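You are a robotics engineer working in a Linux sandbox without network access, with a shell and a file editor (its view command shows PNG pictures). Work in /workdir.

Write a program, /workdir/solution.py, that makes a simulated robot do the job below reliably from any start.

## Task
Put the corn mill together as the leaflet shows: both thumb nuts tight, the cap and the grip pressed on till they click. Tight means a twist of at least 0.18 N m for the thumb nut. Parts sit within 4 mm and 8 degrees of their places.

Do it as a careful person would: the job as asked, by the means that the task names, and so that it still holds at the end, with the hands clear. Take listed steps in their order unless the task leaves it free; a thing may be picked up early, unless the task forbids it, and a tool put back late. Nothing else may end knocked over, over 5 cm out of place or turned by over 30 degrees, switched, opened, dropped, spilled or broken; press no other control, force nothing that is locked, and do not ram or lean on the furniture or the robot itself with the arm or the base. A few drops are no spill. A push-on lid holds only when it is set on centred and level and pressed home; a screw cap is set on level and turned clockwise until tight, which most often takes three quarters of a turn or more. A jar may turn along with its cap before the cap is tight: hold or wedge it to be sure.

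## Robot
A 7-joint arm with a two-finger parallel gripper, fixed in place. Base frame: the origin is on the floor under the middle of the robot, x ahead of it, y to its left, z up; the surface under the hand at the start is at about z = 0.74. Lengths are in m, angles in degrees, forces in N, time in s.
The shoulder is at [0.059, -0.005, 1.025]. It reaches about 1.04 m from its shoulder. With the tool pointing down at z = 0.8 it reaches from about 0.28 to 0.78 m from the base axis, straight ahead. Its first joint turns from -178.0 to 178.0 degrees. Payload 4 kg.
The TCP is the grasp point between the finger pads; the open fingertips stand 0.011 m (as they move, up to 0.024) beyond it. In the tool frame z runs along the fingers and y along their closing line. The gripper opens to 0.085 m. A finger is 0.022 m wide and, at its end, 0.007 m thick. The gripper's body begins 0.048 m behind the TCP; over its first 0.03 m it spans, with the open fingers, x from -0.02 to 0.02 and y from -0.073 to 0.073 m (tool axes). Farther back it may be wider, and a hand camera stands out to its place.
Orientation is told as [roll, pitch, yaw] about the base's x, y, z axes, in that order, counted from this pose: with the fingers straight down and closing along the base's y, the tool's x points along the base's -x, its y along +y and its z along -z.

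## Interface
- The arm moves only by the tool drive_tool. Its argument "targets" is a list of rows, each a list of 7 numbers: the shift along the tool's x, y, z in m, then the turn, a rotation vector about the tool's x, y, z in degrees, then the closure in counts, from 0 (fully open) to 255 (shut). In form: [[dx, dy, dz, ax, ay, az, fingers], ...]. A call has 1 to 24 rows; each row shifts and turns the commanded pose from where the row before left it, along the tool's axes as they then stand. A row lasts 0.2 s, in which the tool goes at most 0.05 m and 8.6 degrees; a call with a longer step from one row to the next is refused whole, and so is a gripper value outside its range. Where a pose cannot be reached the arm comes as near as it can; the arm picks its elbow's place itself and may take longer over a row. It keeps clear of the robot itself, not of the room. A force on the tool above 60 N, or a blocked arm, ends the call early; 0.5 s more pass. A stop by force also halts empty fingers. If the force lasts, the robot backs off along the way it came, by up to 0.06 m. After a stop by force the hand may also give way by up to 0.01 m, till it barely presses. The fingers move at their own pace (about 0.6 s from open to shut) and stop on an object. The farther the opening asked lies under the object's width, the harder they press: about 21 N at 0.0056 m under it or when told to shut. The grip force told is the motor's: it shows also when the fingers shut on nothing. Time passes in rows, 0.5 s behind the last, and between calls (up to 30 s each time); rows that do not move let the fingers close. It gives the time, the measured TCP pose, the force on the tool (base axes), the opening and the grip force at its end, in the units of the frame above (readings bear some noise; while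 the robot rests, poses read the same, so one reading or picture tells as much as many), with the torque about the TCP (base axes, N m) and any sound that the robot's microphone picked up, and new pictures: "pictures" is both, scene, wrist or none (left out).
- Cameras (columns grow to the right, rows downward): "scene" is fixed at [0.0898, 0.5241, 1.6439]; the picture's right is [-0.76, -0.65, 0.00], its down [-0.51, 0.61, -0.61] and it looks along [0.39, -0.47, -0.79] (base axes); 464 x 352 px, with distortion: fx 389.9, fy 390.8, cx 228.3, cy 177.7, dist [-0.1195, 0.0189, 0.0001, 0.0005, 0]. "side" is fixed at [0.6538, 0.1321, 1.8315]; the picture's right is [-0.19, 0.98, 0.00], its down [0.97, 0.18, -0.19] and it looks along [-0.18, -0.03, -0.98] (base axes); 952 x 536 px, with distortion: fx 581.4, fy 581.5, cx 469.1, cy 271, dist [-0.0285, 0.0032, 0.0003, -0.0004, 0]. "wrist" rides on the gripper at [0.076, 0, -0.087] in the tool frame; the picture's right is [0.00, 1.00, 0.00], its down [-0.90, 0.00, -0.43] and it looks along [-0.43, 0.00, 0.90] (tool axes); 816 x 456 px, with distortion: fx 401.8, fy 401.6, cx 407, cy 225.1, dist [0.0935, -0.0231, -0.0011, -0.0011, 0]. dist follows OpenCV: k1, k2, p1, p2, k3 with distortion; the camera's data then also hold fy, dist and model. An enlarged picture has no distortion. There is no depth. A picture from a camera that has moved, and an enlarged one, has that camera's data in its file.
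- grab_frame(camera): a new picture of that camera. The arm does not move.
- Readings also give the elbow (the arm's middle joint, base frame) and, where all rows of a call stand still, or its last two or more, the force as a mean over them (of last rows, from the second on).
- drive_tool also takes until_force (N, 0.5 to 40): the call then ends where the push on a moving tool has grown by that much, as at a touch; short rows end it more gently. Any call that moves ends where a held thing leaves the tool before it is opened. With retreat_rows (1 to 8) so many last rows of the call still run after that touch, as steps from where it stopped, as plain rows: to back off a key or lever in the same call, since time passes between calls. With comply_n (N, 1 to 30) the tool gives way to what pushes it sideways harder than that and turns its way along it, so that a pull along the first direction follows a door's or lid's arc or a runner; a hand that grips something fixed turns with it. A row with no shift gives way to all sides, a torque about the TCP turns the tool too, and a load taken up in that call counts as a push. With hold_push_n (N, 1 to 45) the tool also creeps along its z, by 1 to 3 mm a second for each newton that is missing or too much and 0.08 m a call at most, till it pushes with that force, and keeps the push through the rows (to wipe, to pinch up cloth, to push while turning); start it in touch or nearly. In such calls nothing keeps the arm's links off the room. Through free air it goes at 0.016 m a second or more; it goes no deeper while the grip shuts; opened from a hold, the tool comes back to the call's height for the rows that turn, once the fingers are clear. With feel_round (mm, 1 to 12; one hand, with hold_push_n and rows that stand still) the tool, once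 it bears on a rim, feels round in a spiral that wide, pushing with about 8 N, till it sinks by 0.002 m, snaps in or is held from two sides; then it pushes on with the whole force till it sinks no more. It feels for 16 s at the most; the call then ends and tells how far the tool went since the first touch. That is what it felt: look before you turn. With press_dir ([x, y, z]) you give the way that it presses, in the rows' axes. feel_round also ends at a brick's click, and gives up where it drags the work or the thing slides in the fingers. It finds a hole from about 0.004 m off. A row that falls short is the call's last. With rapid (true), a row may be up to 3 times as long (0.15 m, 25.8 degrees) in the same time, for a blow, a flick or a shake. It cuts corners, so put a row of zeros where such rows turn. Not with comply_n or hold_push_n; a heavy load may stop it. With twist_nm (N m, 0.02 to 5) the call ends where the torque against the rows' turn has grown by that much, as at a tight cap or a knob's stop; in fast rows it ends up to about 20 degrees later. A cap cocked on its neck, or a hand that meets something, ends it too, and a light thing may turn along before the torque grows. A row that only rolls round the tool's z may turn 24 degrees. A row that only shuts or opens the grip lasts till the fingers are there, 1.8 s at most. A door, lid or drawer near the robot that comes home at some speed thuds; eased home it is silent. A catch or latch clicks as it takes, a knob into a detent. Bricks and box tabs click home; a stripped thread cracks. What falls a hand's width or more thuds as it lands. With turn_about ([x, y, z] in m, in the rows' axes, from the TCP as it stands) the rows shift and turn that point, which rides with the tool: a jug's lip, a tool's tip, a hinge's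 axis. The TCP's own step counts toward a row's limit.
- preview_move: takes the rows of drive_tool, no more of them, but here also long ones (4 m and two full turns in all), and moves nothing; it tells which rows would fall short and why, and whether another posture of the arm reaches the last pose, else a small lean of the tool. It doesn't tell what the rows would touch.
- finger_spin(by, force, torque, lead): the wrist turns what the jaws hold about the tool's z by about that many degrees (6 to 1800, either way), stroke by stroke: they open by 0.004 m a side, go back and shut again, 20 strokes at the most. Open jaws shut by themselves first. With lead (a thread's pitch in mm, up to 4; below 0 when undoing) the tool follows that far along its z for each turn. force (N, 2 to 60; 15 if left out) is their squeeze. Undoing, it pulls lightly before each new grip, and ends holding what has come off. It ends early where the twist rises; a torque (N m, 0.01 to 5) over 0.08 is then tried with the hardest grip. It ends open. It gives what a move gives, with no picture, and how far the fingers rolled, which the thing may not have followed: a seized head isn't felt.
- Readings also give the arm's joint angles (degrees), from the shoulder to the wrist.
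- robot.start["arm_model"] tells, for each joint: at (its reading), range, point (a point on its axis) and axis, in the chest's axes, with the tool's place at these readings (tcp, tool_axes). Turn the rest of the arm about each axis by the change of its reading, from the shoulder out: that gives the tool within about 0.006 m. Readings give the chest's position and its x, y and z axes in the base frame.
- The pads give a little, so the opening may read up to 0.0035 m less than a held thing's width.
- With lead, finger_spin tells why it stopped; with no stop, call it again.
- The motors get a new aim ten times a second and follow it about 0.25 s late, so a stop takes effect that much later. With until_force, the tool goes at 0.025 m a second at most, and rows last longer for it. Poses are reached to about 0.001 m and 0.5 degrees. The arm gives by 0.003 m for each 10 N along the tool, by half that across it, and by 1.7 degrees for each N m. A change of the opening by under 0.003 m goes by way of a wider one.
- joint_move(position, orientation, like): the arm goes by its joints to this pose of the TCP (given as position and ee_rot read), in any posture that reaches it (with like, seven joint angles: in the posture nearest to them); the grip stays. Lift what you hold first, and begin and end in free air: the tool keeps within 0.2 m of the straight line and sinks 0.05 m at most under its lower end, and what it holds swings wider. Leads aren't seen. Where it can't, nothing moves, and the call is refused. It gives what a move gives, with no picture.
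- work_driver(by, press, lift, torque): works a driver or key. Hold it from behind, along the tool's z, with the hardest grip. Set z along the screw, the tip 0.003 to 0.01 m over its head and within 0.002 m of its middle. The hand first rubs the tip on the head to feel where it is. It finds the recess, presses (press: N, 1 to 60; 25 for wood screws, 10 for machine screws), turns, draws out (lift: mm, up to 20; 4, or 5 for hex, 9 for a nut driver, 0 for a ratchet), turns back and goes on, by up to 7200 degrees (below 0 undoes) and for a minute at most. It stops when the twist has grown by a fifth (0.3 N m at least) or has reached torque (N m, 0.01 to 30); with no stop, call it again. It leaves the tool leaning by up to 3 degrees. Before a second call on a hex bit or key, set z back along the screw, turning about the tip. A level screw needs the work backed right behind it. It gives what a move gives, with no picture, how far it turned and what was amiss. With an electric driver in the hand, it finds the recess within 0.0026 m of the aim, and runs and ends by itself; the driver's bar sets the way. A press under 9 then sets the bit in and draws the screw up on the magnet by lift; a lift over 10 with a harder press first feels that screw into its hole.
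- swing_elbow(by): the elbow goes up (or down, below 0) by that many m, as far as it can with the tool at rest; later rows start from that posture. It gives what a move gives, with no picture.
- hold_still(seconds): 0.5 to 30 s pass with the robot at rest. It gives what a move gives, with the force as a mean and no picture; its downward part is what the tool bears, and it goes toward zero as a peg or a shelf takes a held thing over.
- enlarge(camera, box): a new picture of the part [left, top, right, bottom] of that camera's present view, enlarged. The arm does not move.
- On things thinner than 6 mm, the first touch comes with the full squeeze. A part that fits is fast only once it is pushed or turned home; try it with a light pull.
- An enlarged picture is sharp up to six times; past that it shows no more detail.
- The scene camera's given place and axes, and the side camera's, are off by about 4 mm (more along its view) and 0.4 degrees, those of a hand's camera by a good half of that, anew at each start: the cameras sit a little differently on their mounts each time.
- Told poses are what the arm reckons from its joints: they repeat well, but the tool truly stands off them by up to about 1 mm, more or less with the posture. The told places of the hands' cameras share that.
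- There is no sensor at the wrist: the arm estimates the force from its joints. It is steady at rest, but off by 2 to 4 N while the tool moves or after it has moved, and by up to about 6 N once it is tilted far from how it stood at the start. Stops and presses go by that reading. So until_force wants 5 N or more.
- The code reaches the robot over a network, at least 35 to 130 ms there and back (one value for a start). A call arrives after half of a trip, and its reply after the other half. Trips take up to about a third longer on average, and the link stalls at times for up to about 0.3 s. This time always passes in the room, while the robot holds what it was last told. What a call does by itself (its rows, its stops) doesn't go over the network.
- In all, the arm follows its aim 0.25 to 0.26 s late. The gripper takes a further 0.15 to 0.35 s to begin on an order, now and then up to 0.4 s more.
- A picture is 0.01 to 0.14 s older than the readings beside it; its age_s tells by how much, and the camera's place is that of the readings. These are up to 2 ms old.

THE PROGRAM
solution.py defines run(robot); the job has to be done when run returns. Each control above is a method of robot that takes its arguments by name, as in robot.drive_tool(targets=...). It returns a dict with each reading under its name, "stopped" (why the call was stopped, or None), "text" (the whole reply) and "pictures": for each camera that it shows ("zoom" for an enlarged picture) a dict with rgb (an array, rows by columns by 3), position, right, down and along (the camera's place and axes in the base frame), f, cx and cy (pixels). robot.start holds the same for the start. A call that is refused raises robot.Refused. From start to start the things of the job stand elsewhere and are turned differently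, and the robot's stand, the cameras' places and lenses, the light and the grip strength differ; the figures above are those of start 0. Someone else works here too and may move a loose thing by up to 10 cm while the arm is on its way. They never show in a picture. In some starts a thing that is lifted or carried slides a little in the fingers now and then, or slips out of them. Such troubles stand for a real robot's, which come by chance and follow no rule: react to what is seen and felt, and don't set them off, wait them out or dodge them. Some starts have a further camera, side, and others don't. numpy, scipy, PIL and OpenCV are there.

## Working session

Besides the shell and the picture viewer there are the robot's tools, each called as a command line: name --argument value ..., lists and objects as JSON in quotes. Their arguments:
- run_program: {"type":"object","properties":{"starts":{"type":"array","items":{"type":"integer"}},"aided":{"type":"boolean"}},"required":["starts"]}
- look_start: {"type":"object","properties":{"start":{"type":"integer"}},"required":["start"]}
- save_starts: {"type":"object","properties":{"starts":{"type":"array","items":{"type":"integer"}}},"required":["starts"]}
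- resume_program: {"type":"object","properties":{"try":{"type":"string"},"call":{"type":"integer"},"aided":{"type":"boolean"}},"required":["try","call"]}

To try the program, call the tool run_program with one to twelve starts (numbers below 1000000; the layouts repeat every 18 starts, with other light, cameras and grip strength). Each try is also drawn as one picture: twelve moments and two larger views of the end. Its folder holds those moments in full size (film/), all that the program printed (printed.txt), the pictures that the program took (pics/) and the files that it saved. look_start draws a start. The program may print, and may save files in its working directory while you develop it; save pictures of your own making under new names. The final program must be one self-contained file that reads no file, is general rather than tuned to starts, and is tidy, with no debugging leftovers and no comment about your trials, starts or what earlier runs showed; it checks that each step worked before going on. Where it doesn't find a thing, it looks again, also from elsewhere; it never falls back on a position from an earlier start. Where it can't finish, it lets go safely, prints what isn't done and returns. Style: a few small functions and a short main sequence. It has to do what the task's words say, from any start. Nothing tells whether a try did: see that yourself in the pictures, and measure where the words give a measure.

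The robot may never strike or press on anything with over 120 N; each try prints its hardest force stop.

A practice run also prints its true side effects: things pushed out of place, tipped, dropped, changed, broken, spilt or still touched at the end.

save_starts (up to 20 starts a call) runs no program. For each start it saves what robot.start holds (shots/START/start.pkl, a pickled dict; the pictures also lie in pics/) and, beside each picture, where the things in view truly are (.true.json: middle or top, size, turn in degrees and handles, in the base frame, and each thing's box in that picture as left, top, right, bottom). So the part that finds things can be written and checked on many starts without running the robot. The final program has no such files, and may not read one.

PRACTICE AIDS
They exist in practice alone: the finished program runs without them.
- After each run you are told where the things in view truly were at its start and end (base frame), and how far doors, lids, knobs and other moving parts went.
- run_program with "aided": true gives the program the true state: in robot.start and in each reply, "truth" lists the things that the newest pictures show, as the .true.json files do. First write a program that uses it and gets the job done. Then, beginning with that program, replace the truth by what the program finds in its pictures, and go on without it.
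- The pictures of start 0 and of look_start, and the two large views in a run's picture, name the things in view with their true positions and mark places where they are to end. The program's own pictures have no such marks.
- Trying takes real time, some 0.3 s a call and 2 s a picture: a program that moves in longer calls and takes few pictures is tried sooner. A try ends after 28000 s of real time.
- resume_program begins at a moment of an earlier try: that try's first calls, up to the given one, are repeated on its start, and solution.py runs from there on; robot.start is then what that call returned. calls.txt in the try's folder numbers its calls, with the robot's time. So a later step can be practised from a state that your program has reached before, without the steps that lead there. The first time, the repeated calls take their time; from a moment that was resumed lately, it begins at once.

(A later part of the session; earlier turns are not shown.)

run_program --starts '[270,271,272,273,274,275,276,277,278,279,280,281]'

```text
start 270: the program ran to its end; ended at 760 s after 307 calls; force stops 0; side effects: none; picture: runs/043_start270/film.png
truly, at the start (base frame, m): mill body middle [0.636, 0.107, 0.825], turned -87.0 degrees; meal drawer middle [0.467, 0.183, 0.76], turned 64.0 degrees; burr ring middle [0.44, 0.31, 0.753], turned -177.0 degrees; burr spindle middle [0.571, 0.467, 0.815], turned 133.0 degrees; copper hopper middle [0.623, 0.334, 0.778], turned -174.0 degrees; bridge bar middle [0.705, -0.16, 0.757], turned -90.0 degrees; mill crank middle [0.595, -0.202, 0.767], turned 149.0 degrees; thumb nut middle [0.54, -0.025, 0.75], turned 114.0 degrees; thumb nut middle [0.471, -0.203, 0.747], turned -70.0 degrees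; spindle cap middle [0.722, -0.051, 0.761], turned 91.0 degrees; crank grip middle [0.386, -0.117, 0.754], turned -72.0 degrees; crank board middle [0.615, -0.16, 0.746], turned -90.0 degrees; checked napkin middle [0.69, -0.402, 0.758], its own corners [[0.743, -0.369, 0.741], [0.776, -0.425, 0.763], [0.693, -0.465, 0.741], [0.596, -0.306, 0.741]], 24% lying open
truly, at the end (base frame, m): mill body middle [0.636, 0.107, 0.825], turned -87.0 degrees; meal drawer middle [0.611, 0.107, 0.774], turned -87.0 degrees; burr ring middle [0.637, 0.106, 0.835], turned -1.0 degrees; burr spindle middle [0.637, 0.104, 0.885], turned -57.0 degrees; copper hopper middle [0.636, 0.105, 0.858], turned 169.0 degrees; bridge bar middle [0.774, 0.141, 0.752], turned -92.0 degrees; mill crank middle [0.595, -0.202, 0.767], turned 149.0 degrees; thumb nut middle [0.54, -0.025, 0.75], turned 114.0 degrees; thumb nut middle [0.471, -0.203, 0.747], turned -70.0 degrees; spindle cap middle [0.428, -0.308, 0.749], turned -133.0 degrees; crank grip middle [0.386, -0.117, 0.754], turned -72.0 degrees
Mounting the bar: stopped in row 16: the held thing left the tool.
Mounting the bar: no way to take hold of the bar.
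Mounting the bar: no way to take hold of the bar.
Mounting the bar: no way to take hold of the bar.
Mounting the bar: no way to take hold of the bar.
Mounting the bar: no way to take hold of the bar.
Mounting the bar: no way to take hold of the bar.
Mounting the bar: no way to take hold of the bar.
Not done: bar, nut, nut, crank, cap, grip.

start 271: the program ran to its end; ended at 1072 s after 458 calls; force stops 0; side effects: none; picture: runs/043_start271/film.png
truly, at the start (base frame, m): mill body middle [0.661, 0.137, 0.825], turned -32.0 degrees; meal drawer middle [0.68, 0.327, 0.772], turned -122.0 degrees; burr ring middle [0.504, 0.427, 0.765], turned 61.0 degrees; burr spindle middle [0.584, 0.472, 0.815], turned -176.0 degrees; copper hopper middle [0.737, 0.5, 0.778], turned 67.0 degrees; bridge bar middle [0.52, -0.226, 0.757], turned 7.0 degrees; mill crank middle [0.748, -0.196, 0.766], turned -34.0 degrees; thumb nut middle [0.451, 0.283, 0.747], turned 104.0 degrees; thumb nut middle [0.486, 0.184, 0.747], turned 19.0 degrees; spindle cap middle [0.758, -0.11, 0.749], turned 115.0 degrees; crank grip middle [0.493, 0.009, 0.773], turned 178.0 degrees; hopper board middle [0.622, 0.421, 0.746], turned -97.0 degrees; crank board middle [0.615, -0.11, 0.746], turned -90.0 degrees
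truly, at the end (base frame, m): mill body middle [0.627, 0.129, 0.825], turned -37.0 degrees; meal drawer middle [0.611, 0.11, 0.774], turned -37.0 degrees; burr ring middle [0.628, 0.129, 0.835], turned 27.0 degrees; burr spindle middle [0.628, 0.13, 0.885], turned -37.0 degrees; copper hopper middle [0.627, 0.128, 0.858], turned -53.0 degrees; bridge bar middle [0.627, 0.129, 0.897], turned -36.0 degrees; mill crank middle [0.667, 0.101, 0.934], turned -37.0 degrees; thumb nut middle [0.573, 0.17, 0.909], turned -55.0 degrees; thumb nut middle [0.682, 0.088, 0.909], turned -151.0 degrees; spindle cap middle [0.628, 0.129, 0.948], turned -132.0 degrees; crank grip middle [0.706, 0.072, 0.947], turned -149.0 degrees; mill leaflet middle [0.89, 0.12, 0.873], turned -89.0 degrees
The mill is put together.

start 272: the program ran to its end; ended at 1138 s after 504 calls; force stops 0; side effects: none; picture: runs/043_start272/film.png
truly, at the start (base frame, m): mill body middle [0.67, 0.01, 0.825], turned 81.0 degrees; meal drawer middle [0.581, 0.375, 0.772], turned 24.0 degrees; burr ring middle [0.448, 0.066, 0.753], turned -70.0 degrees; burr spindle middle [0.677, 0.226, 0.815], turned 116.0 degrees; copper hopper middle [0.708, 0.431, 0.774], turned 50.0 degrees; bridge bar middle [0.629, -0.136, 0.754], turned -170.0 degrees; mill crank middle [0.495, -0.092, 0.755], turned -61.0 degrees; thumb nut middle [0.46, -0.235, 0.747], turned 107.0 degrees; thumb nut middle [0.518, -0.212, 0.759], turned -122.0 degrees; spindle cap middle [0.637, -0.326, 0.761], turned 138.0 degrees; crank grip middle [0.651, -0.379, 0.773], turned -54.0 degrees; hopper board middle [0.631, 0.275, 0.746], turned -82.0 degrees
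truly, at the end (base frame, m): mill body middle [0.585, 0.008, 0.825], turned 81.0 degrees; meal drawer middle [0.61, 0.004, 0.774], turned 81.0 degrees; burr ring middle [0.586, 0.008, 0.835], turned 6.0 degrees; burr spindle middle [0.586, 0.008, 0.885], turned 81.0 degrees; copper hopper middle [0.586, 0.008, 0.858], turned -132.0 degrees; bridge bar middle [0.585, 0.008, 0.897], turned -99.0 degrees; mill crank middle [0.593, 0.055, 0.934], turned 81.0 degrees; thumb nut middle [0.595, 0.075, 0.909], turned 145.0 degrees; thumb nut middle [0.575, -0.059, 0.909], turned -145.0 degrees; spindle cap middle [0.586, 0.008, 0.948], turned -34.0 degrees; crank grip middle [0.6, 0.103, 0.947], turned 122.0 degrees; mill leaflet middle [0.885, -0.01, 0.873], turned -90.0 degrees; hopper board middle [0.631, 0.275, 0.746], turned -82.0 degrees
The mill is put together.

start 273: the program ran to its end; ended at 1237 s after 584 calls; force stops 0; side effects: none; picture: runs/043_start273/film.png
truly, at the start (base frame, m): mill body middle [0.551, -0.426, 0.825], turned -133.0 degrees; meal drawer middle [0.646, -0.331, 0.772], turned 43.0 degrees; burr ring middle [0.599, -0.19, 0.765], turned -93.0 degrees; burr spindle middle [0.708, -0.153, 0.815], turned -14.0 degrees; copper hopper middle [0.801, -0.254, 0.778], turned 111.0 degrees; bridge bar middle [0.221, -0.613, 0.757], turned 52.0 degrees; mill crank middle [0.456, -0.552, 0.767], turned 145.0 degrees; thumb nut middle [0.451, -0.279, 0.747], turned 60.0 degrees; thumb nut middle [0.286, -0.686, 0.759], turned 9.0 degrees; spindle cap middle [0.27, -0.409, 0.751], turned -130.0 degrees; crank grip middle [0.366, -0.414, 0.761], turned -146.0 degrees
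truly, at the end (base frame, m): mill body middle [0.551, -0.426, 0.825], turned -133.0 degrees; meal drawer middle [0.533, -0.409, 0.774], turned -133.0 degrees; burr ring middle [0.55, -0.426, 0.835], turned -69.0 degrees; burr spindle middle [0.551, -0.426, 0.885], turned 137.0 degrees; copper hopper middle [0.55, -0.425, 0.858], turned 77.0 degrees; bridge bar middle [0.55, -0.426, 0.897], turned 47.0 degrees; mill crank middle [0.517, -0.461, 0.934], turned -133.0 degrees; thumb nut middle [0.597, -0.376, 0.909], turned 63.0 degrees; thumb nut middle [0.505, -0.476, 0.909], turned 146.0 degrees; spindle cap middle [0.551, -0.426, 0.948], turned 128.0 degrees; crank grip middle [0.484, -0.496, 0.947], turned 92.0 degrees; crank board middle [0.345, -0.586, 0.746], turned -133.0 degrees; mill leaflet middle [0.709, -0.602, 0.873], turned -132.0 degrees
Mounting the drawer: stopped in row 7: the held thing left the tool.
The mill is put together.

start 274: the program ran to its end; ended at 1034 s after 445 calls; force stops 0; side effects: none; picture: runs/043_start274/film.png
truly, at the start (base frame, m): mill body middle [0.657, 0.06, 0.825], turned -80.0 degrees; meal drawer middle [0.741, 0.354, 0.768], turned -91.0 degrees; burr ring middle [0.535, 0.456, 0.765], turned -48.0 degrees; burr spindle middle [0.73, 0.42, 0.803], turned -17.0 degrees; copper hopper middle [0.44, 0.24, 0.774], turned 160.0 degrees; bridge bar middle [0.349, -0.11, 0.745], turned 90.0 degrees; mill crank middle [0.618, -0.146, 0.767], turned -77.0 degrees; thumb nut middle [0.488, 0.003, 0.747], turned -113.0 degrees; thumb nut middle [0.69, -0.229, 0.759], turned -27.0 degrees; spindle cap middle [0.46, -0.072, 0.749], turned -78.0 degrees; crank grip middle [0.525,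 -0.052, 0.761], turned 75.0 degrees; hopper board middle [0.582, 0.331, 0.746], turned -91.0 degrees
truly, at the end (base frame, m): mill body middle [0.657, 0.06, 0.825], turned -80.0 degrees; meal drawer middle [0.633, 0.056, 0.774], turned -80.0 degrees; burr ring middle [0.658, 0.059, 0.835], turned -15.0 degrees; burr spindle middle [0.658, 0.06, 0.885], turned -80.0 degrees; copper hopper middle [0.658, 0.06, 0.858], turned -54.0 degrees; bridge bar middle [0.658, 0.06, 0.897], turned -80.0 degrees; mill crank middle [0.667, 0.012, 0.934], turned -79.0 degrees; thumb nut middle [0.645, 0.127, 0.909], turned -120.0 degrees; thumb nut middle [0.669, -0.007, 0.909], turned -124.0 degrees; spindle cap middle [0.658, 0.06, 0.948], turned -97.0 degrees; crank grip middle [0.677, -0.035, 0.947], turned 135.0 degrees; mill leaflet middle [0.887, 0.021, 0.873], turned -89.0 degrees; hopper board middle [0.582, 0.331, 0.746], turned -91.0 degrees; crank board middle [0.615, -0.21, 0.746], turned -90.0 degrees
The mill is put together.

start 275: the program ran to its end; ended at 1073 s after 448 calls; force stops 0; side effects: none; picture: runs/043_start275/film.png
truly, at the start (base frame, m): mill body middle [0.68, 0.088, 0.825], turned -95.0 degrees; meal drawer middle [0.679, 0.31, 0.772], turned -141.0 degrees; burr ring middle [0.474, 0.092, 0.753], turned -135.0 degrees; burr spindle middle [0.511, 0.423, 0.815], turned 89.0 degrees; copper hopper middle [0.439, 0.342, 0.772], turned 168.0 degrees; bridge bar middle [0.793, -0.155, 0.752], turned -2.0 degrees; mill crank middle [0.647, -0.144, 0.767], turned -75.0 degrees; thumb nut middle [0.519, -0.326, 0.747], turned 128.0 degrees; thumb nut middle [0.519, -0.238, 0.759], turned 168.0 degrees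; spindle cap middle [0.652, -0.248, 0.761], turned -3.0 degrees; crank grip middle [0.454, -0.056, 0.761], turned -177.0 degrees; hopper board middle [0.597, 0.352, 0.746], turned -99.0 degrees
truly, at the end (base frame, m): mill body middle [0.68, 0.088, 0.825], turned -95.0 degrees; meal drawer middle [0.655, 0.091, 0.774], turned -95.0 degrees; burr ring middle [0.68, 0.089, 0.835], turned -94.0 degrees; burr spindle middle [0.681, 0.089, 0.885], turned -95.0 degrees; copper hopper middle [0.68, 0.09, 0.858], turned -94.0 degrees; bridge bar middle [0.68, 0.088, 0.897], turned -96.0 degrees; mill crank middle [0.676, 0.041, 0.934], turned -96.0 degrees; thumb nut middle [0.673, 0.021, 0.909], turned 152.0 degrees; thumb nut middle [0.686, 0.156, 0.909], turned -169.0 degrees; spindle cap middle [0.681, 0.089, 0.948], turned -127.0 degrees; crank grip middle [0.671, -0.007, 0.947], turned -131.0 degrees; mill leaflet middle [0.883, 0.115, 0.873], turned -93.0 degrees; crank board middle [0.615, -0.16, 0.746], turned -90.0 degrees; hopper board middle [0.597, 0.352, 0.746], turned -99.0 degrees
Mounting the ring: the fingers did not shut on the ring as they should.
The mill is put together.

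start 276: the program ran to its end; ended at 1143 s after 503 calls; force stops 0; side effects: none; picture: runs/043_start276/film.png
truly, at the start (base frame, m): mill body middle [0.643, 0.055, 0.825], turned 17.0 degrees; meal drawer middle [0.644, 0.235, 0.772], turned -87.0 degrees; burr ring middle [0.554, 0.351, 0.765], turned -81.0 degrees; burr spindle middle [0.458, 0.204, 0.803], turned 61.0 degrees; copper hopper middle [0.74, 0.428, 0.773], turned -5.0 degrees; bridge bar middle [0.662, -0.289, 0.757], turned 155.0 degrees; mill crank middle [0.466, -0.295, 0.762], turned -64.0 degrees; thumb nut middle [0.75, -0.093, 0.752], turned -93.0 degrees; thumb nut middle [0.468, -0.099, 0.747], turned -109.0 degrees; spindle cap middle [0.569, -0.207, 0.761], turned 151.0 degrees; crank grip middle [0.603, -0.152, 0.773], turned -135.0 degrees; crank board middle [0.615, -0.21, 0.746], turned -90.0 degrees
truly, at the end (base frame, m): mill body middle [0.608, 0.053, 0.825], turned 16.0 degrees; meal drawer middle [0.616, 0.029, 0.774], turned 16.0 degrees; burr ring middle [0.609, 0.054, 0.835], turned 47.0 degrees; burr spindle middle [0.609, 0.053, 0.885], turned -75.0 degrees; copper hopper middle [0.608, 0.053, 0.858], turned -115.0 degrees; bridge bar middle [0.609, 0.053, 0.897], turned -163.0 degrees; mill crank middle [0.655, 0.065, 0.934], turned 15.0 degrees; thumb nut middle [0.674, 0.072, 0.909], turned -177.0 degrees; thumb nut middle [0.543, 0.034, 0.909], turned -110.0 degrees; spindle cap middle [0.609, 0.053, 0.948], turned 91.0 degrees; crank grip middle [0.702, 0.078, 0.947], turned -16.0 degrees; hopper board middle [0.604, 0.314, 0.746], turned -87.0 degrees; mill leaflet middle [0.89, 0.025, 0.873], turned -93.0 degrees
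The mill is put together.

start 277: the program ran to its end; ended at 1194 s after 513 calls; force stops 0; side effects: none; picture: runs/043_start277/film.png
truly, at the start (base frame, m): mill body middle [0.655, -0.194, 0.825], turned -91.0 degrees; meal drawer middle [0.462, -0.041, 0.769], turned 83.0 degrees; burr ring middle [0.553, 0.117, 0.765], turned 166.0 degrees; burr spindle middle [0.483, -0.143, 0.803], turned 140.0 degrees; copper hopper middle [0.674, 0.164, 0.778], turned -22.0 degrees; bridge bar middle [0.416, -0.504, 0.745], turned 120.0 degrees; mill crank middle [0.475, -0.275, 0.761], turned 116.0 degrees; thumb nut middle [0.535, -0.559, 0.759], turned 117.0 degrees; thumb nut middle [0.64, -0.348, 0.759], turned 62.0 degrees; spindle cap middle [0.525, -0.364, 0.761], turned -20.0 degrees; crank grip middle [0.603, -0.523, 0.773], turned 37.0 degrees
truly, at the end (base frame, m): mill body middle [0.655, -0.194, 0.825], turned -91.0 degrees; meal drawer middle [0.63, -0.194, 0.774], turned -91.0 degrees; burr ring middle [0.655, -0.194, 0.835], turned -8.0 degrees; burr spindle middle [0.656, -0.193, 0.885], turned 179.0 degrees; copper hopper middle [0.655, -0.194, 0.858], turned 108.0 degrees; bridge bar middle [0.655, -0.193, 0.897], turned 88.0 degrees; mill crank middle [0.654, -0.241, 0.934], turned -92.0 degrees; thumb nut middle [0.654, -0.262, 0.909], turned 25.0 degrees; thumb nut middle [0.657, -0.126, 0.909], turned -29.0 degrees; spindle cap middle [0.656, -0.193, 0.948], turned 99.0 degrees; crank grip middle [0.652, -0.29, 0.947], turned -8.0 degrees; crank board middle [0.629, -0.439, 0.746], turned -91.0 degrees; mill leaflet middle [0.885, -0.209, 0.873], turned -91.0 degrees
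The mill is put together.

start 278: the program ran to its end; ended at 1327 s after 644 calls; force stops 0; side effects: none; picture: runs/043_start278/film.png
truly, at the start (base frame, m): mill body middle [0.418, -0.371, 0.825], turned -120.0 degrees; meal drawer middle [0.665, -0.34, 0.772], turned 146.0 degrees; burr ring middle [0.526, -0.55, 0.753], turned -137.0 degrees; burr spindle middle [0.571, -0.09, 0.75], turned -93.0 degrees; copper hopper middle [0.725, -0.193, 0.778], turned 67.0 degrees; bridge bar middle [0.359, -0.766, 0.756], turned 146.0 degrees; mill crank middle [0.38, -0.6, 0.767], turned -114.0 degrees; thumb nut middle [0.445, -0.738, 0.747], turned -5.0 degrees; thumb nut middle [0.274, -0.582, 0.759], turned -14.0 degrees; spindle cap middle [0.494, -0.598, 0.749], turned 79.0 degrees; crank grip middle [0.199, -0.52, 0.761], turned 161.0 degrees; hopper board middle [0.688, -0.274, 0.746], turned -133.0 degrees; crank board middle [0.322, -0.619, 0.746], turned -135.0 degrees
truly, at the end (base frame, m): mill body middle [0.418, -0.371, 0.825], turned -120.0 degrees; meal drawer middle [0.396, -0.359, 0.774], turned -120.0 degrees; burr ring middle [0.418, -0.371, 0.835], turned -38.0 degrees; burr spindle middle [0.418, -0.371, 0.885], turned 59.0 degrees; copper hopper middle [0.418, -0.372, 0.858], turned 45.0 degrees; bridge bar middle [0.418, -0.37, 0.897], turned -120.0 degrees; mill crank middle [0.394, -0.412, 0.934], turned -121.0 degrees; thumb nut middle [0.384, -0.43, 0.909], turned 54.0 degrees; thumb nut middle [0.452, -0.312, 0.909], turned 122.0 degrees; spindle cap middle [0.418, -0.371, 0.948], turned 4.0 degrees; crank grip middle [0.369, -0.454, 0.947], turned 84.0 degrees; mill leaflet middle [0.678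, -0.624, 0.873], turned -135.0 degrees; crank board middle [0.322, -0.619, 0.746], turned -135.0 degrees
Mounting the spindle: stopped in row 19: the held thing left the tool.
Mounting the grip: stopped in row 17: the held thing left the tool.
The mill is put together.

start 279: the program ran to its end; ended at 1125 s after 516 calls; force stops 0; side effects: none; picture: runs/043_start279/film.png
truly, at the start (base frame, m): mill body middle [0.61, -0.019, 0.825], turned -90.0 degrees; meal drawer middle [0.687, 0.219, 0.772], turned -138.0 degrees; burr ring middle [0.445, 0.07, 0.753], turned 103.0 degrees; burr spindle middle [0.407, 0.15, 0.75], turned -73.0 degrees; copper hopper middle [0.654, 0.425, 0.778], turned 122.0 degrees; bridge bar middle [0.677, -0.242, 0.757], turned 102.0 degrees; mill crank middle [0.601, -0.197, 0.767], turned -113.0 degrees; thumb nut middle [0.466, -0.179, 0.747], turned 50.0 degrees; thumb nut middle [0.601, -0.373, 0.759], turned -9.0 degrees; spindle cap middle [0.744, -0.108, 0.749], turned -67.0 degrees; crank grip middle [0.464, -0.279, 0.761], turned -52.0 degrees; hopper board middle [0.595, 0.287, 0.746], turned -74.0 degrees
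truly, at the end (base frame, m): mill body middle [0.61, -0.019, 0.825], turned -90.0 degrees; meal drawer middle [0.585, -0.019, 0.774], turned -90.0 degrees; burr ring middle [0.61, -0.018, 0.835], turned 163.0 degrees; burr spindle middle [0.611, -0.018, 0.885], turned -1.0 degrees; copper hopper middle [0.609, -0.02, 0.858], turned 73.0 degrees; bridge bar middle [0.611, -0.019, 0.897], turned -90.0 degrees; mill crank middle [0.609, -0.066, 0.934], turned -91.0 degrees; thumb nut middle [0.61, -0.087, 0.909], turned 106.0 degrees; thumb nut middle [0.611, 0.049, 0.909], turned 63.0 degrees; spindle cap middle [0.611, -0.018, 0.948], turned -8.0 degrees; crank grip middle [0.608, -0.115, 0.947], turned 16.0 degrees; mill leaflet middle [0.89, 0.012, 0.873], turned -88.0 degrees; crank board middle [0.615, -0.26, 0.746], turned -90.0 degrees
The mill is put together.

start 280: the program ran to its end; ended at 1162 s after 510 calls; force stops 0; side effects: none; picture: runs/043_start280/film.png
truly, at the start (base frame, m): mill body middle [0.443, -0.083, 0.825], turned 173.0 degrees; meal drawer middle [0.712, 0.025, 0.768], turned 25.0 degrees; burr ring middle [0.451, 0.15, 0.753], turned -94.0 degrees; burr spindle middle [0.527, 0.225, 0.815], turned -54.0 degrees; copper hopper middle [0.705, 0.28, 0.778], turned 20.0 degrees; bridge bar middle [0.616, -0.371, 0.757], turned 54.0 degrees; mill crank middle [0.609, -0.075, 0.755], turned -82.0 degrees; thumb nut middle [0.747, -0.375, 0.75], turned -23.0 degrees; thumb nut middle [0.753, -0.301, 0.75], turned -96.0 degrees; spindle cap middle [0.537, -0.468, 0.761], turned -111.0 degrees; crank grip middle [0.451, -0.44, 0.754], turned 89.0 degrees; hopper board middle [0.621, 0.178, 0.746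], turned -90.0 degrees
truly, at the end (base frame, m): mill body middle [0.443, -0.083, 0.825], turned 173.0 degrees; meal drawer middle [0.448, -0.059, 0.774], turned 173.0 degrees; burr ring middle [0.444, -0.083, 0.835], turned -110.0 degrees; burr spindle middle [0.443, -0.083, 0.885], turned -8.0 degrees; copper hopper middle [0.444, -0.084, 0.858], turned -134.0 degrees; bridge bar middle [0.443, -0.083, 0.897], turned -7.0 degrees; mill crank middle [0.395, -0.078, 0.934], turned 173.0 degrees; thumb nut middle [0.376, -0.074, 0.909], turned 144.0 degrees; thumb nut middle [0.511, -0.092, 0.909], turned 67.0 degrees; spindle cap middle [0.443, -0.083, 0.948], turned -73.0 degrees; crank grip middle [0.347, -0.072, 0.947], turned -9.0 degrees
The mill is put together.

start 281: the program ran to its end; ended at 1058 s after 479 calls; force stops 0; side effects: none; picture: runs/043_start281/film.png
truly, at the start (base frame, m): mill body middle [0.614, 0.021, 0.825], turned -88.0 degrees; meal drawer middle [0.605, 0.255, 0.772], turned -76.0 degrees; burr ring middle [0.557, 0.378, 0.765], turned -138.0 degrees; burr spindle middle [0.471, 0.1, 0.803], turned 180.0 degrees; copper hopper middle [0.747, 0.371, 0.778], turned -42.0 degrees; bridge bar middle [0.402, -0.215, 0.745], turned -153.0 degrees; mill crank middle [0.439, -0.011, 0.755], turned 67.0 degrees; thumb nut middle [0.662, -0.318, 0.759], turned -86.0 degrees; thumb nut middle [0.651, -0.143, 0.759], turned 73.0 degrees; spindle cap middle [0.76, -0.077, 0.749], turned -165.0 degrees; crank grip middle [0.56, -0.117, 0.773], turned -25.0 degrees; crank board middle [0.615, -0.21, 0.746], turned -90.0 degrees; checked napkin middle [0.69, -0.452, 0.758], its own corners [[0.743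, -0.419, 0.741], [0.776, -0.475, 0.763], [0.693, -0.515, 0.741], [0.596, -0.356, 0.741]], 24% lying open
truly, at the end (base frame, m): mill body middle [0.614, 0.021, 0.825], turned -88.0 degrees; meal drawer middle [0.589, 0.021, 0.774], turned -88.0 degrees; burr ring middle [0.615, 0.021, 0.835], turned 43.0 degrees; burr spindle middle [0.615, 0.021, 0.885], turned 2.0 degrees; copper hopper middle [0.615, 0.021, 0.858], turned -122.0 degrees; bridge bar middle [0.615, 0.02, 0.897], turned 93.0 degrees; mill crank middle [0.617, -0.027, 0.934], turned -88.0 degrees; thumb nut middle [0.617, -0.047, 0.909], turned 18.0 degrees; thumb nut middle [0.612, 0.089, 0.909], turned 174.0 degrees; spindle cap middle [0.615, 0.021, 0.948], turned -89.0 degrees; crank grip middle [0.619, -0.075, 0.947], turned -18.0 degrees; mill leaflet middle [0.885, 0.04, 0.873], turned -90.0 degrees; crank board middle [0.615, -0.21, 0.746], turned -90.0 degrees
The mill is put together.
```

View /workdir/runs/043_start270/film.png

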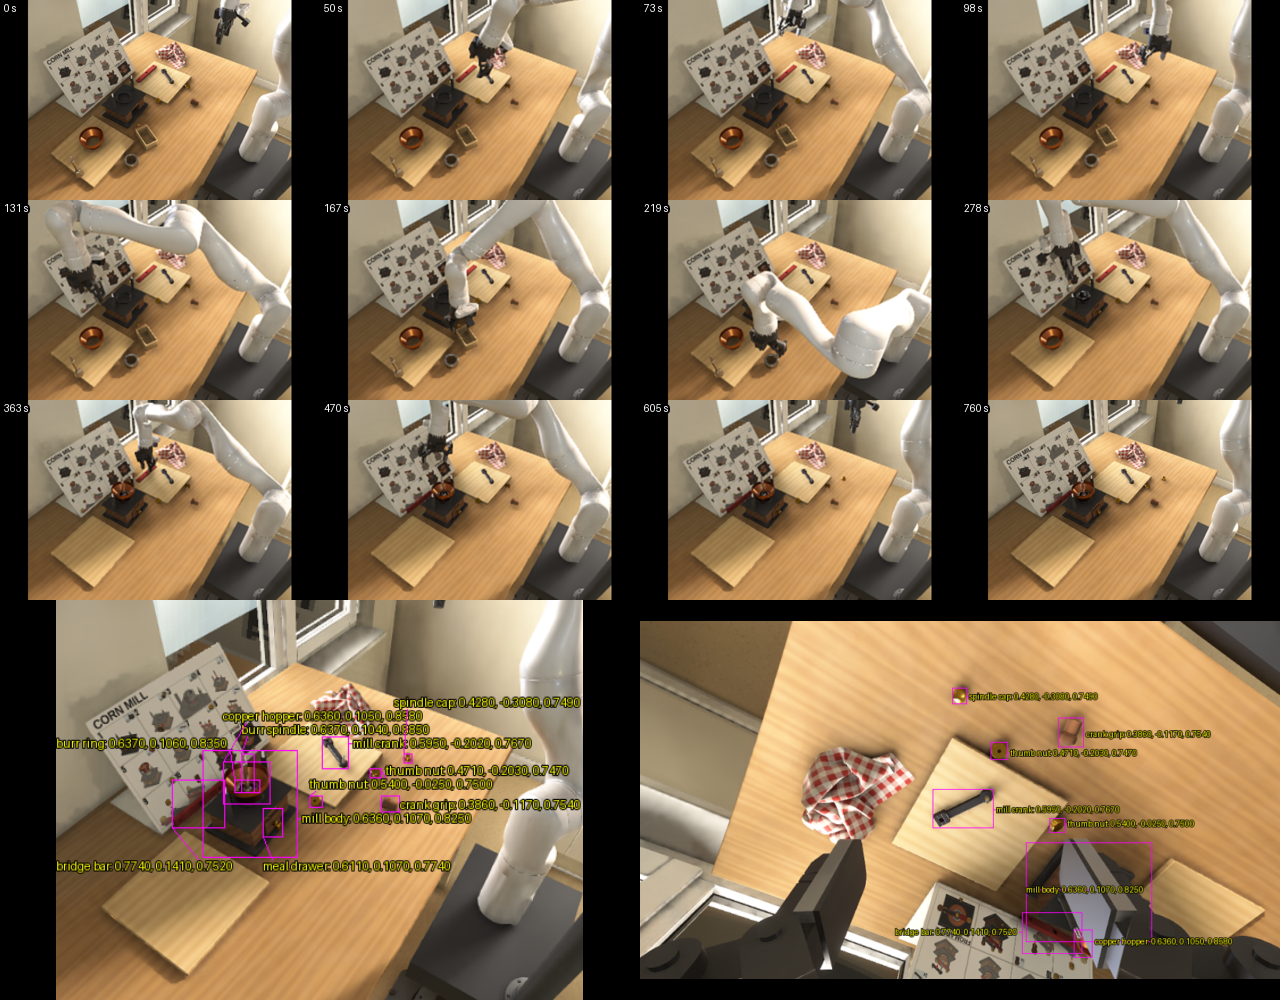

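```bash
cd /workdir; tail -30 runs/043_start270/calls.txt | cut -c1-220; ls runs/043_start270 runs/043_start270/pics | tail -30
```

```text
278 536.3 s drive_tool
279 537.5 s drive_tool
280 538.8 s drive_tool
281 540.4 s drive_tool
282 541.5 s drive_tool
283 541.6 s enlarge
284 571.5 s drive_tool
285 573.1 s drive_tool
286 575.6 s drive_tool
287 604.6 s drive_tool
288 606.1 s drive_tool
289 606.9 s drive_tool
290 634.5 s drive_tool
291 636.0 s drive_tool
292 636.8 s drive_tool
293 664.1 s drive_tool
294 665.6 s drive_tool
295 666.4 s drive_tool
296 693.4 s drive_tool
297 695.1 s drive_tool
298 695.9 s drive_tool
299 723.5 s drive_tool
300 725.0 s drive_tool
301 725.8 s drive_tool
302 753.6 s drive_tool
303 755.1 s drive_tool
304 756.0 s drive_tool
305 757.2 s drive_tool
306 758.8 s drive_tool
307 759.5 s drive_tool
260_zoom.json
260_zoom.png
262_zoom.json
262_zoom.png
265_zoom.json
265_zoom.png
267_zoom.json
267_zoom.png
269_zoom.json
269_zoom.png
271_zoom.json
271_zoom.png
275_zoom.json
275_zoom.png
278_zoom.json
278_zoom.png
280_zoom.json
280_zoom.png
284_zoom.json
284_zoom.png
287_zoom.json
287_zoom.png
289_zoom.json
289_zoom.png
294_zoom.json
294_zoom.png
309_zoom.json
309_zoom.png
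322_zoom.json
322_zoom.png
```

```bash
cd /workdir && cat src/60_handle.py
```

```text
# ---------------------------------------------------------------- taking and putting

def forget(thing):
    thing.T, thing.score, thing.mounted = None, None, False


def pick_up(bench, part, plan):
    """Takes a part as planned, after a last look at it. Returns the plan's goal."""
    arm, grasp, part.T = bench.arm, plan.grasp, plan.start
    depth = fingertip(grasp.width) * MM - apply(inverse(grasp.take), part.shape.hull)[:, 2].min()
    bench.travel(bench.raised(backed(part.T @ grasp.take, max(0.06, depth + 0.012)), 0),
                 min(grasp.width + 2 * plan.spare, OPEN))
    view = bench.picture(apply(part.T, part.shape.hull), 0.02)
    T, matched = fit(part.shape, part.T, [view], spread([3, 3, 0.3], [0.3, 0.3, 3]), others=bench.others(part))
    note(bench, f"pick {part.name} cost {plan.cost:.1f} lean {grasp.lean} seen {matched:.2f}/{part.score:.2f} {((T - part.T)[:3, 3] / MM).round(1)}")
    if matched < 0.55 * part.score:
        forget(part)
        raise Trouble(f"the {part.name} is not where it was")
    part.T, tool = T, T @ grasp.take
    bench.bumps.append(Bump(tool, 0.02, 2.5))
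    for T in (backed(tool, 0.022), tool):
        if arm.feel(T, 8, 5 * MM) and np.linalg.norm(arm.pose[:3, 3] - tool[:3, 3]) > 2.5 * MM:
            forget(part)
            raise Trouble(f"the fingers met something on their way to the {part.name}")
        arm.settle(T, within=0.5 * MM)
    arm.fingers(0)
    bench.grasp = grasp
    if not holding(bench) or arm.width > grasp.width + 2.5:
        note(bench, f" width {arm.width:.1f}")
        forget(part)
        raise Trouble(f"the fingers did not shut on the {part.name} as they should")
    bench.held, bench.hold = part, inverse(grasp.T)
    arm.move(shifted(arm.aim, 0.02 * Z), 0.01)
    bench.bumps.pop()
    return plan.goal


def holding(bench):
    """Whether the fingers press on something about as wide as the grasp."""
    return bench.arm.width > max(0.7 * bench.grasp.width - 1.5, 1.5) and bench.arm.reading["grip_force"] > 8


def check_hold(bench, view):
    """Finds how the part lies in the fingers, also if it has slid or turned in them."""
    part, pinch = bench.held, view.tool @ pose((fingertip(bench.arm.width) - 6) * MM * Z)
    expected, others = view.tool @ bench.hold, bench.others()

    def tried(start, loose, reaches):
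        T, matched = fit(part.shape, start, [view], loose, reaches, others, view.tool[:3, :3],
                         pivot=apply(inverse(start), pinch[:3, 3]))
        slide = (T @ inverse(expected) @ pinch - pinch)[:3, 3]
        upward = min(slide[2], -slide @ pinch[:3, 2])
        return T, matched - 30 * max(upward - 2.5 * MM, 0)

    if not holding(bench):
        raise Trouble(f"the {part.name} has left the fingers")
    T, matched = tried(expected, spread([1.2, 0.3, 0.7], [0.3, 1.5, 0.3]), (2, 1, 0.5, 0.3))
    first = better = matched  # dev
    if matched < max(0.84 * part.score, 0.56):
        length, _, depth = np.ptp(apply(bench.hold, part.shape.hull), axis=0) / MM
        loose, steps = spread([3, 0.3, 3], [4, 6, 1]), int(length / 25) + 1
        starts = [pinch @ pose(np.array([6 * x, 0, z]) * MM, turn(Y, a)) @ inverse(pinch) @ expected
                  for x in range(-steps, steps + 1) for z in np.arange(-2, 0.5 * depth + 12, 6)
                  for a in (-20, -8, 0, 8, 20) if abs(x) < 2 or abs(a) < 10]
        rough = sorted((tried(start, loose, (3, 1.5)) for start in starts), key=lambda c: -c[1])
        slid, better = max((tried(start, loose, (1.5, 0.7, 0.4)) for start, _ in rough[:10]), key=lambda c: c[1])
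        if better > matched + 0.13:
            T, matched = slid, better
    change = inverse(view.tool) @ T @ inverse(bench.hold)  # dev
    note(bench, f" hold {first:.2f} {better:.2f} w {bench.arm.width:.1f} {(change[:3, 3] / MM).round(1)} {np.degrees(rotvec(change[:3, :3])).round(1)}")
    if matched > 0.3:
        bench.hold = inverse(view.tool) @ T


def hover(bench, goal, entry):
    """Holds the part clear of its goal, and sees how it lies in the fingers. Returns the picture of both."""
    part = bench.held
    bench.travel(shifted(goal, entry + HOVER * Z) @ inverse(bench.hold))
    view = bench.picture(np.vstack([apply(T, part.shape.hull) for T in (bench.arm.pose @ bench.hold, goal)]), 0.025)
    check_hold(bench, view)
    view.covers.append((part.shape, view.tool @ bench.hold))
    return view


def present_grasp(bench):
    return Grasp(inverse(bench.hold), bench.grasp.width, 0, 0)


def insist_on_grasp(bench, goal, entry):
    """Objects to a part that has slid so far in the fingers that the hand cannot take it to its goal."""
    slip = bench.grasp.T @ bench.hold
    degrees, aside = (7, 7 * MM) if bench.held.shape.radius > 0.035 else (4, 2.5 * MM)
    slid = max(tilt_of(slip) / degrees, np.linalg.norm(slip[:2, 3]) / aside)
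    if slid > 2 or slid > 1 and bench.best_place(bench.held, present_grasp(bench), [goal], entry)[1] is None:
        raise Trouble(f"the {bench.held.name} has slid in the fingers")


def aim_at(bench, goal, base, view):
    """The goal on a base, as the base's place in the picture has it."""
    loose = spread([1.2, 1.2, 0.2], [0.05, 0.05, 0.3 if base is bench.mill else 3])
    T, matched = fit(base.shape, base.T, [view], loose, (2, 1, 0.5, 0.3), bench.others(base))
    note(bench, f" base {matched:.2f} {((T - base.T)[:3, 3] / MM).round(1)}")
    if matched < 0.3:
        bench.mill.score = None
        raise Trouble(f"the {base.name} is not where it was")
    return T @ inverse(base.T) @ goal


def lower(bench, goal, heights, up=Z, beyond=7 * MM):
    """Lowers the held part till it rests, taking aim anew over each height. Returns how far over the goal it is."""
    arm, tool = bench.arm, goal @ inverse(bench.hold)
    for height in heights:
        if arm.feel(shifted(tool, (height + 4 * MM) * up), step=5 * MM):
            break
        arm.settle(shifted(tool, (height + 4 * MM) * up), bench.hold[:3, 3])
    else:
        arm.feel(shifted(tool, -beyond * up))
    note(bench, f" down {(((arm.pose @ bench.hold) - goal)[:3, 3] / MM).round(1)}")
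    return height_over(bench, goal, up)


def height_over(bench, goal, up=Z):
    """How far the held part is over its goal."""
    if not holding(bench):
        raise Trouble(f"the {bench.held.name} has left the fingers")
    return (bench.arm.pose @ bench.hold - goal)[:3, 3] @ up


def let_go(bench):
    arm, part = bench.arm, bench.held
    part.T, bench.held = arm.pose @ bench.hold, None
    arm.fingers(min(bench.grasp.width + 6, OPEN))
    arm.feel(backed(arm.aim, 0.02), 12, 5 * MM)
    arm.move(bench.raised(backed(arm.aim, 0.045), 0), 0.02)


def put_down(bench, goal):
    """Sets the held part on the table at the goal, and looks how it came to rest."""
    part = bench.held
    hover(bench, goal, 0 * Z)
    if abs(lower(bench, goal, [0.002], beyond=0.02)) > 0.017:
        bench.refused.append((PILLAR, pose(goal[:3, 3])))
        raise Trouble(f"the {part.name} found no level place")
    let_go(bench)
    view = bench.picture(apply(goal, part.shape.hull), 0.02)
    part.T, matched = fit(part.shape, goal, [view], FLAT, others=bench.others(part))
    note(bench, f" put {matched:.2f} {((part.T - goal)[:3, 3] / MM).round(1)}")
    if matched < 0.8 * part.score or tilt_of(goal) > 10:
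        inspect(bench, part)


def in_the_way(shape, T, zones, margin):
    return any(zone.gap_to(apply(inverse(place) @ T, shape.cloud), margin) < margin for zone, place in zones)


def free_spots(bench, part, zones):
    """Spots on the table in easy reach, outside the zones; the roomiest and handiest come first."""
    known = np.vstack([apply(t.T, t.shape.hull) for t in bench.standing()] + bench.footing)
    table, spots = cv2.boxPoints(cv2.minAreaRect(np.float32(known[:, :2]))), []
    for reach, azimuth in itertools.product(np.arange(0.34, 0.65, 0.02), range(-85, 60, 3)):
        spot = bench.arm.shoulder * [1, 1, 0] + turn(Z, azimuth) @ [reach, 0, TABLE]
        if cv2.pointPolygonTest(table, tuple(spot[:2]), True) > 0 and len(levels_near(bench, spot, 0.025)) == 1:
            room = min([bench.gap(PILLAR, pose(spot), 0.09, [part, *bench.boards], False)] +
                       [0.03 + zone.gap_to(apply(inverse(T), spot + PILLAR.cloud), 1) for zone, T in zones])
            if room > 0.042:
                spots.append((2 * abs(reach - 0.48) + 0.4 * np.linalg.norm(spot - part.middle) - 6 * room, spot))
    return [spot for _, spot in sorted(spots, key=lambda c: c[0])]


def free_places(bench, part, zones, rest=np.eye(3)):
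    """Poses in which a part rests level and clear of everything, on a few spots."""
    def fits(T):
        points = apply(T, part.shape.hull)
        rim = np.vstack([points + 0.008 * way for way in (X, -X, Y, -Y)])
        return np.ptp(level_under(bench, rim)) == 0 and not in_the_way(part.shape, T, zones, 0.014) \
            and bench.gap(part.shape, T, 0.03, [part, *bench.boards], False) >= 0.03

    places, used = [], []
    for spot in free_spots(bench, part, zones):
        if len(used) < 4 and all(np.linalg.norm(spot - other) > 0.07 for other in used):
            turned = (part.resting(turn(Z, yaw) @ rest, spot, levels_near(bench, spot)[0]) for yaw in range(0, 360, 30))
            if found := list(filter(fits, turned)):
                places += found
                used.append(spot)
    return places


def leading_on(bench, part, places, *onward):
    """The best few of the places from which a part can go on; onward holds the terms of that plan."""
    now, found = part.T, []
    for part.T in places:
        if len(found) < 8 and (plan := bench.plan(part, *onward)):
            found.append((plan.cost, shifted(part.T, 2 * MM * Z)))
    part.T = now
    return [T for _, T in sorted(found, key=lambda c: c[0])[:4]]


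def way_up(bench, part, zones, onward):
    """The plan that stands a part upright on a free place, or else brings it a step nearer to that."""
    places = free_places(bench, part, zones)
    if onward and tilt_of(part.T) < 3:
        places = leading_on(bench, part, places, *onward) or places
    plan = bench.plan(part, places)
    if plan or tilt_of(part.T) < 45:
        return plan
    places += [T for R in part.rocks for T in free_places(bench, part, zones, R)]
    lying = min(part.rests, key=lambda R: between(R[2], part.T[2, :3]))
    for rests in (part.rests[1:], [lying], []):
        if plan := bench.plan(part, places):
            return plan
        places = [T for R in rests for T in leading_on(bench, part, free_places(bench, part, zones, R), places)]


def set_aside(bench, part, zones=(), onward=()):
    """Stands a part upright on a free place, or lays it halfway there, or moves a neighbour that hems it in."""
    zones = [*zones, *bench.refused, *drawer_way(bench, bench.mill.T)]
    if plan := way_up(bench, part, zones, onward):
        return put_down(bench, pick_up(bench, part, plan))
    gaps = [(p.shape.distance(apply(inverse(p.T), part.middle)), p) for p in bench.loose() if p.score and p is not part]
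    for gap, neighbour in sorted(gaps, key=lambda c: c[0]):
        around = Shape([rod(part.shape.radius / MM + 80, -50, 100)]), pose(part.middle)
        if gap < part.shape.radius + 0.08 and (
                plan := bench.plan(neighbour, free_places(bench, neighbour, [*zones, around]))):
            return put_down(bench, pick_up(bench, neighbour, plan))
    if plan := bench.plan(part, free_places(bench, part, zones, part.levelled(part.T)), bound=18, makeshift=True):
        return put_down(bench, pick_up(bench, part, plan))
    raise Trouble(f"no way to take hold of the {part.name}")


def fetch(bench, part, goals, entry):
    """Takes a part so that it can go to one of the goals, by way of a free place if need be. Returns that goal."""
    for dearest in (6, 8, 8, 8, 8, 8):
        if not part.score:
            search(bench, [part])
        if plan := bench.plan(part, goals, entry, part.lean, dearest):
            return pick_up(bench, part, plan)
        set_aside(bench, part, onward=(goals, entry, part.lean, 8))
    raise Trouble(f"no grasp takes the {part.name} to its place")


def recover(bench):
    """Gets the hand empty and clear of everything after a trouble."""
    arm, part = bench.arm, bench.held
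    if part and holding(bench):
        arm.move(bench.raised(arm.aim, arm.aim[2, 3] + 0.04), 0.01)
        grasp, zones = present_grasp(bench), bench.refused + drawer_way(bench, bench.mill.T)
        goals = (bench.best_place(part, grasp, free_places(bench, part, zones, rest), 0 * Z)[1] for rest in part.rests)
        put_down(bench, next((goal for goal in goals if goal is not None), part.T))
        part.score = None
    else:
        if part:
            forget(part)
            part.fell = apply(arm.pose @ bench.hold, part.shape.middle)
        bench.held = None
        arm.fingers(min(max(arm.width + 6, arm.opening), OPEN))
        arm.feel(backed(arm.aim, 0.02), 12, 5 * MM)
    arm.move(bench.raised(arm.aim, 1.06))
```

```bash
cd /workdir; sed -n 225,283p runs/043_start270/calls.txt | cut -c1-200 | tr '\n' ';'; python3 - <<'E'
from PIL import Image
import glob
fs=sorted(glob.glob('/workdir/runs/043_start270/pics/*_zoom.png'))[-12:]
print(fs)
W=420
ims=[Image.open(f).convert('RGB') for f in fs]
ims=[i.resize((W,int(i.height*W/i.width))) for i in ims]
H=max(i.height for i in ims)
m=Image.new('RGB',(W*3,H*4))
for k,i in enumerate(ims): m.paste(i,((k%3)*W,(k//3)*H))
m.save('/workdir/my/m.png')
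E
```

```text
225 398.8 s joint_move;226 398.9 s enlarge;227 401.2 s joint_move;228 401.3 s enlarge;229 408.0 s drive_tool;230 408.0 s enlarge;231 410.3 s drive_tool;232 410.3 s enlarge;233 426.1 s drive_tool;234 426.2 s enlarge;235 429.0 s drive_tool;236 429.1 s enlarge;237 440.7 s drive_tool;238 441.8 s swing_elbow;239 441.8 s enlarge;240 444.6 s drive_tool;241 447.3 s swing_elbow;242 447.3 s enlarge;243 448.6 s drive_tool;244 448.7 s enlarge;245 450.3 s swing_elbow;246 454.3 s drive_tool;247 456.5 s swing_elbow;248 456.6 s enlarge;249 470.4 s drive_tool;250 470.5 s enlarge;251 472.7 s drive_tool;252 472.8 s enlarge;253 503.5 s drive_tool;254 506.9 s drive_tool;255 508.6 s swing_elbow;256 508.7 s enlarge;257 510.9 s drive_tool;258 511.6 s drive_tool;259 512.5 s drive_tool;260 514.1 s drive_tool;261 514.9 s drive_tool;262 515.6 s drive_tool;263 516.4 s drive_tool;264 517.1 s drive_tool;265 517.9 s drive_tool;266 519.0 s drive_tool;267 520.2 s drive_tool;268 525.7 s drive_tool;269 528.2 s drive_tool;270 529.7 s swing_elbow;271 529.7 s enlarge;272 531.0 s drive_tool;273 531.7 s drive_tool;274 532.5 s drive_tool;275 533.2 s drive_tool;276 534.0 s drive_tool;277 534.8 s drive_tool;278 536.3 s drive_tool;279 537.5 s drive_tool;280 538.8 s drive_tool;281 540.4 s drive_tool;282 541.5 s drive_tool;283 541.6 s enlarge;['/workdir/runs/043_start270/pics/267_zoom.png', '/workdir/runs/043_start270/pics/269_zoom.png', '/workdir/runs/043_start270/pics/271_zoom.png', '/workdir/runs/043_start270/pics/275_zoom.png', '/workdir/runs/043_start270/pics/278_zoom.png', '/workdir/runs/043_start270/pics/280_zoom.png', '/workdir/runs/043_start270/pics/284_zoom.png', '/workdir/runs/043_start270/pics/287_zoom.png', '/workdir/runs/043_start270/pics/289_zoom.png', '/workdir/runs/043_start270/pics/294_zoom.png',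 '/workdir/runs/043_start270/pics/309_zoom.png', '/workdir/runs/043_start270/pics/322_zoom.png']
```

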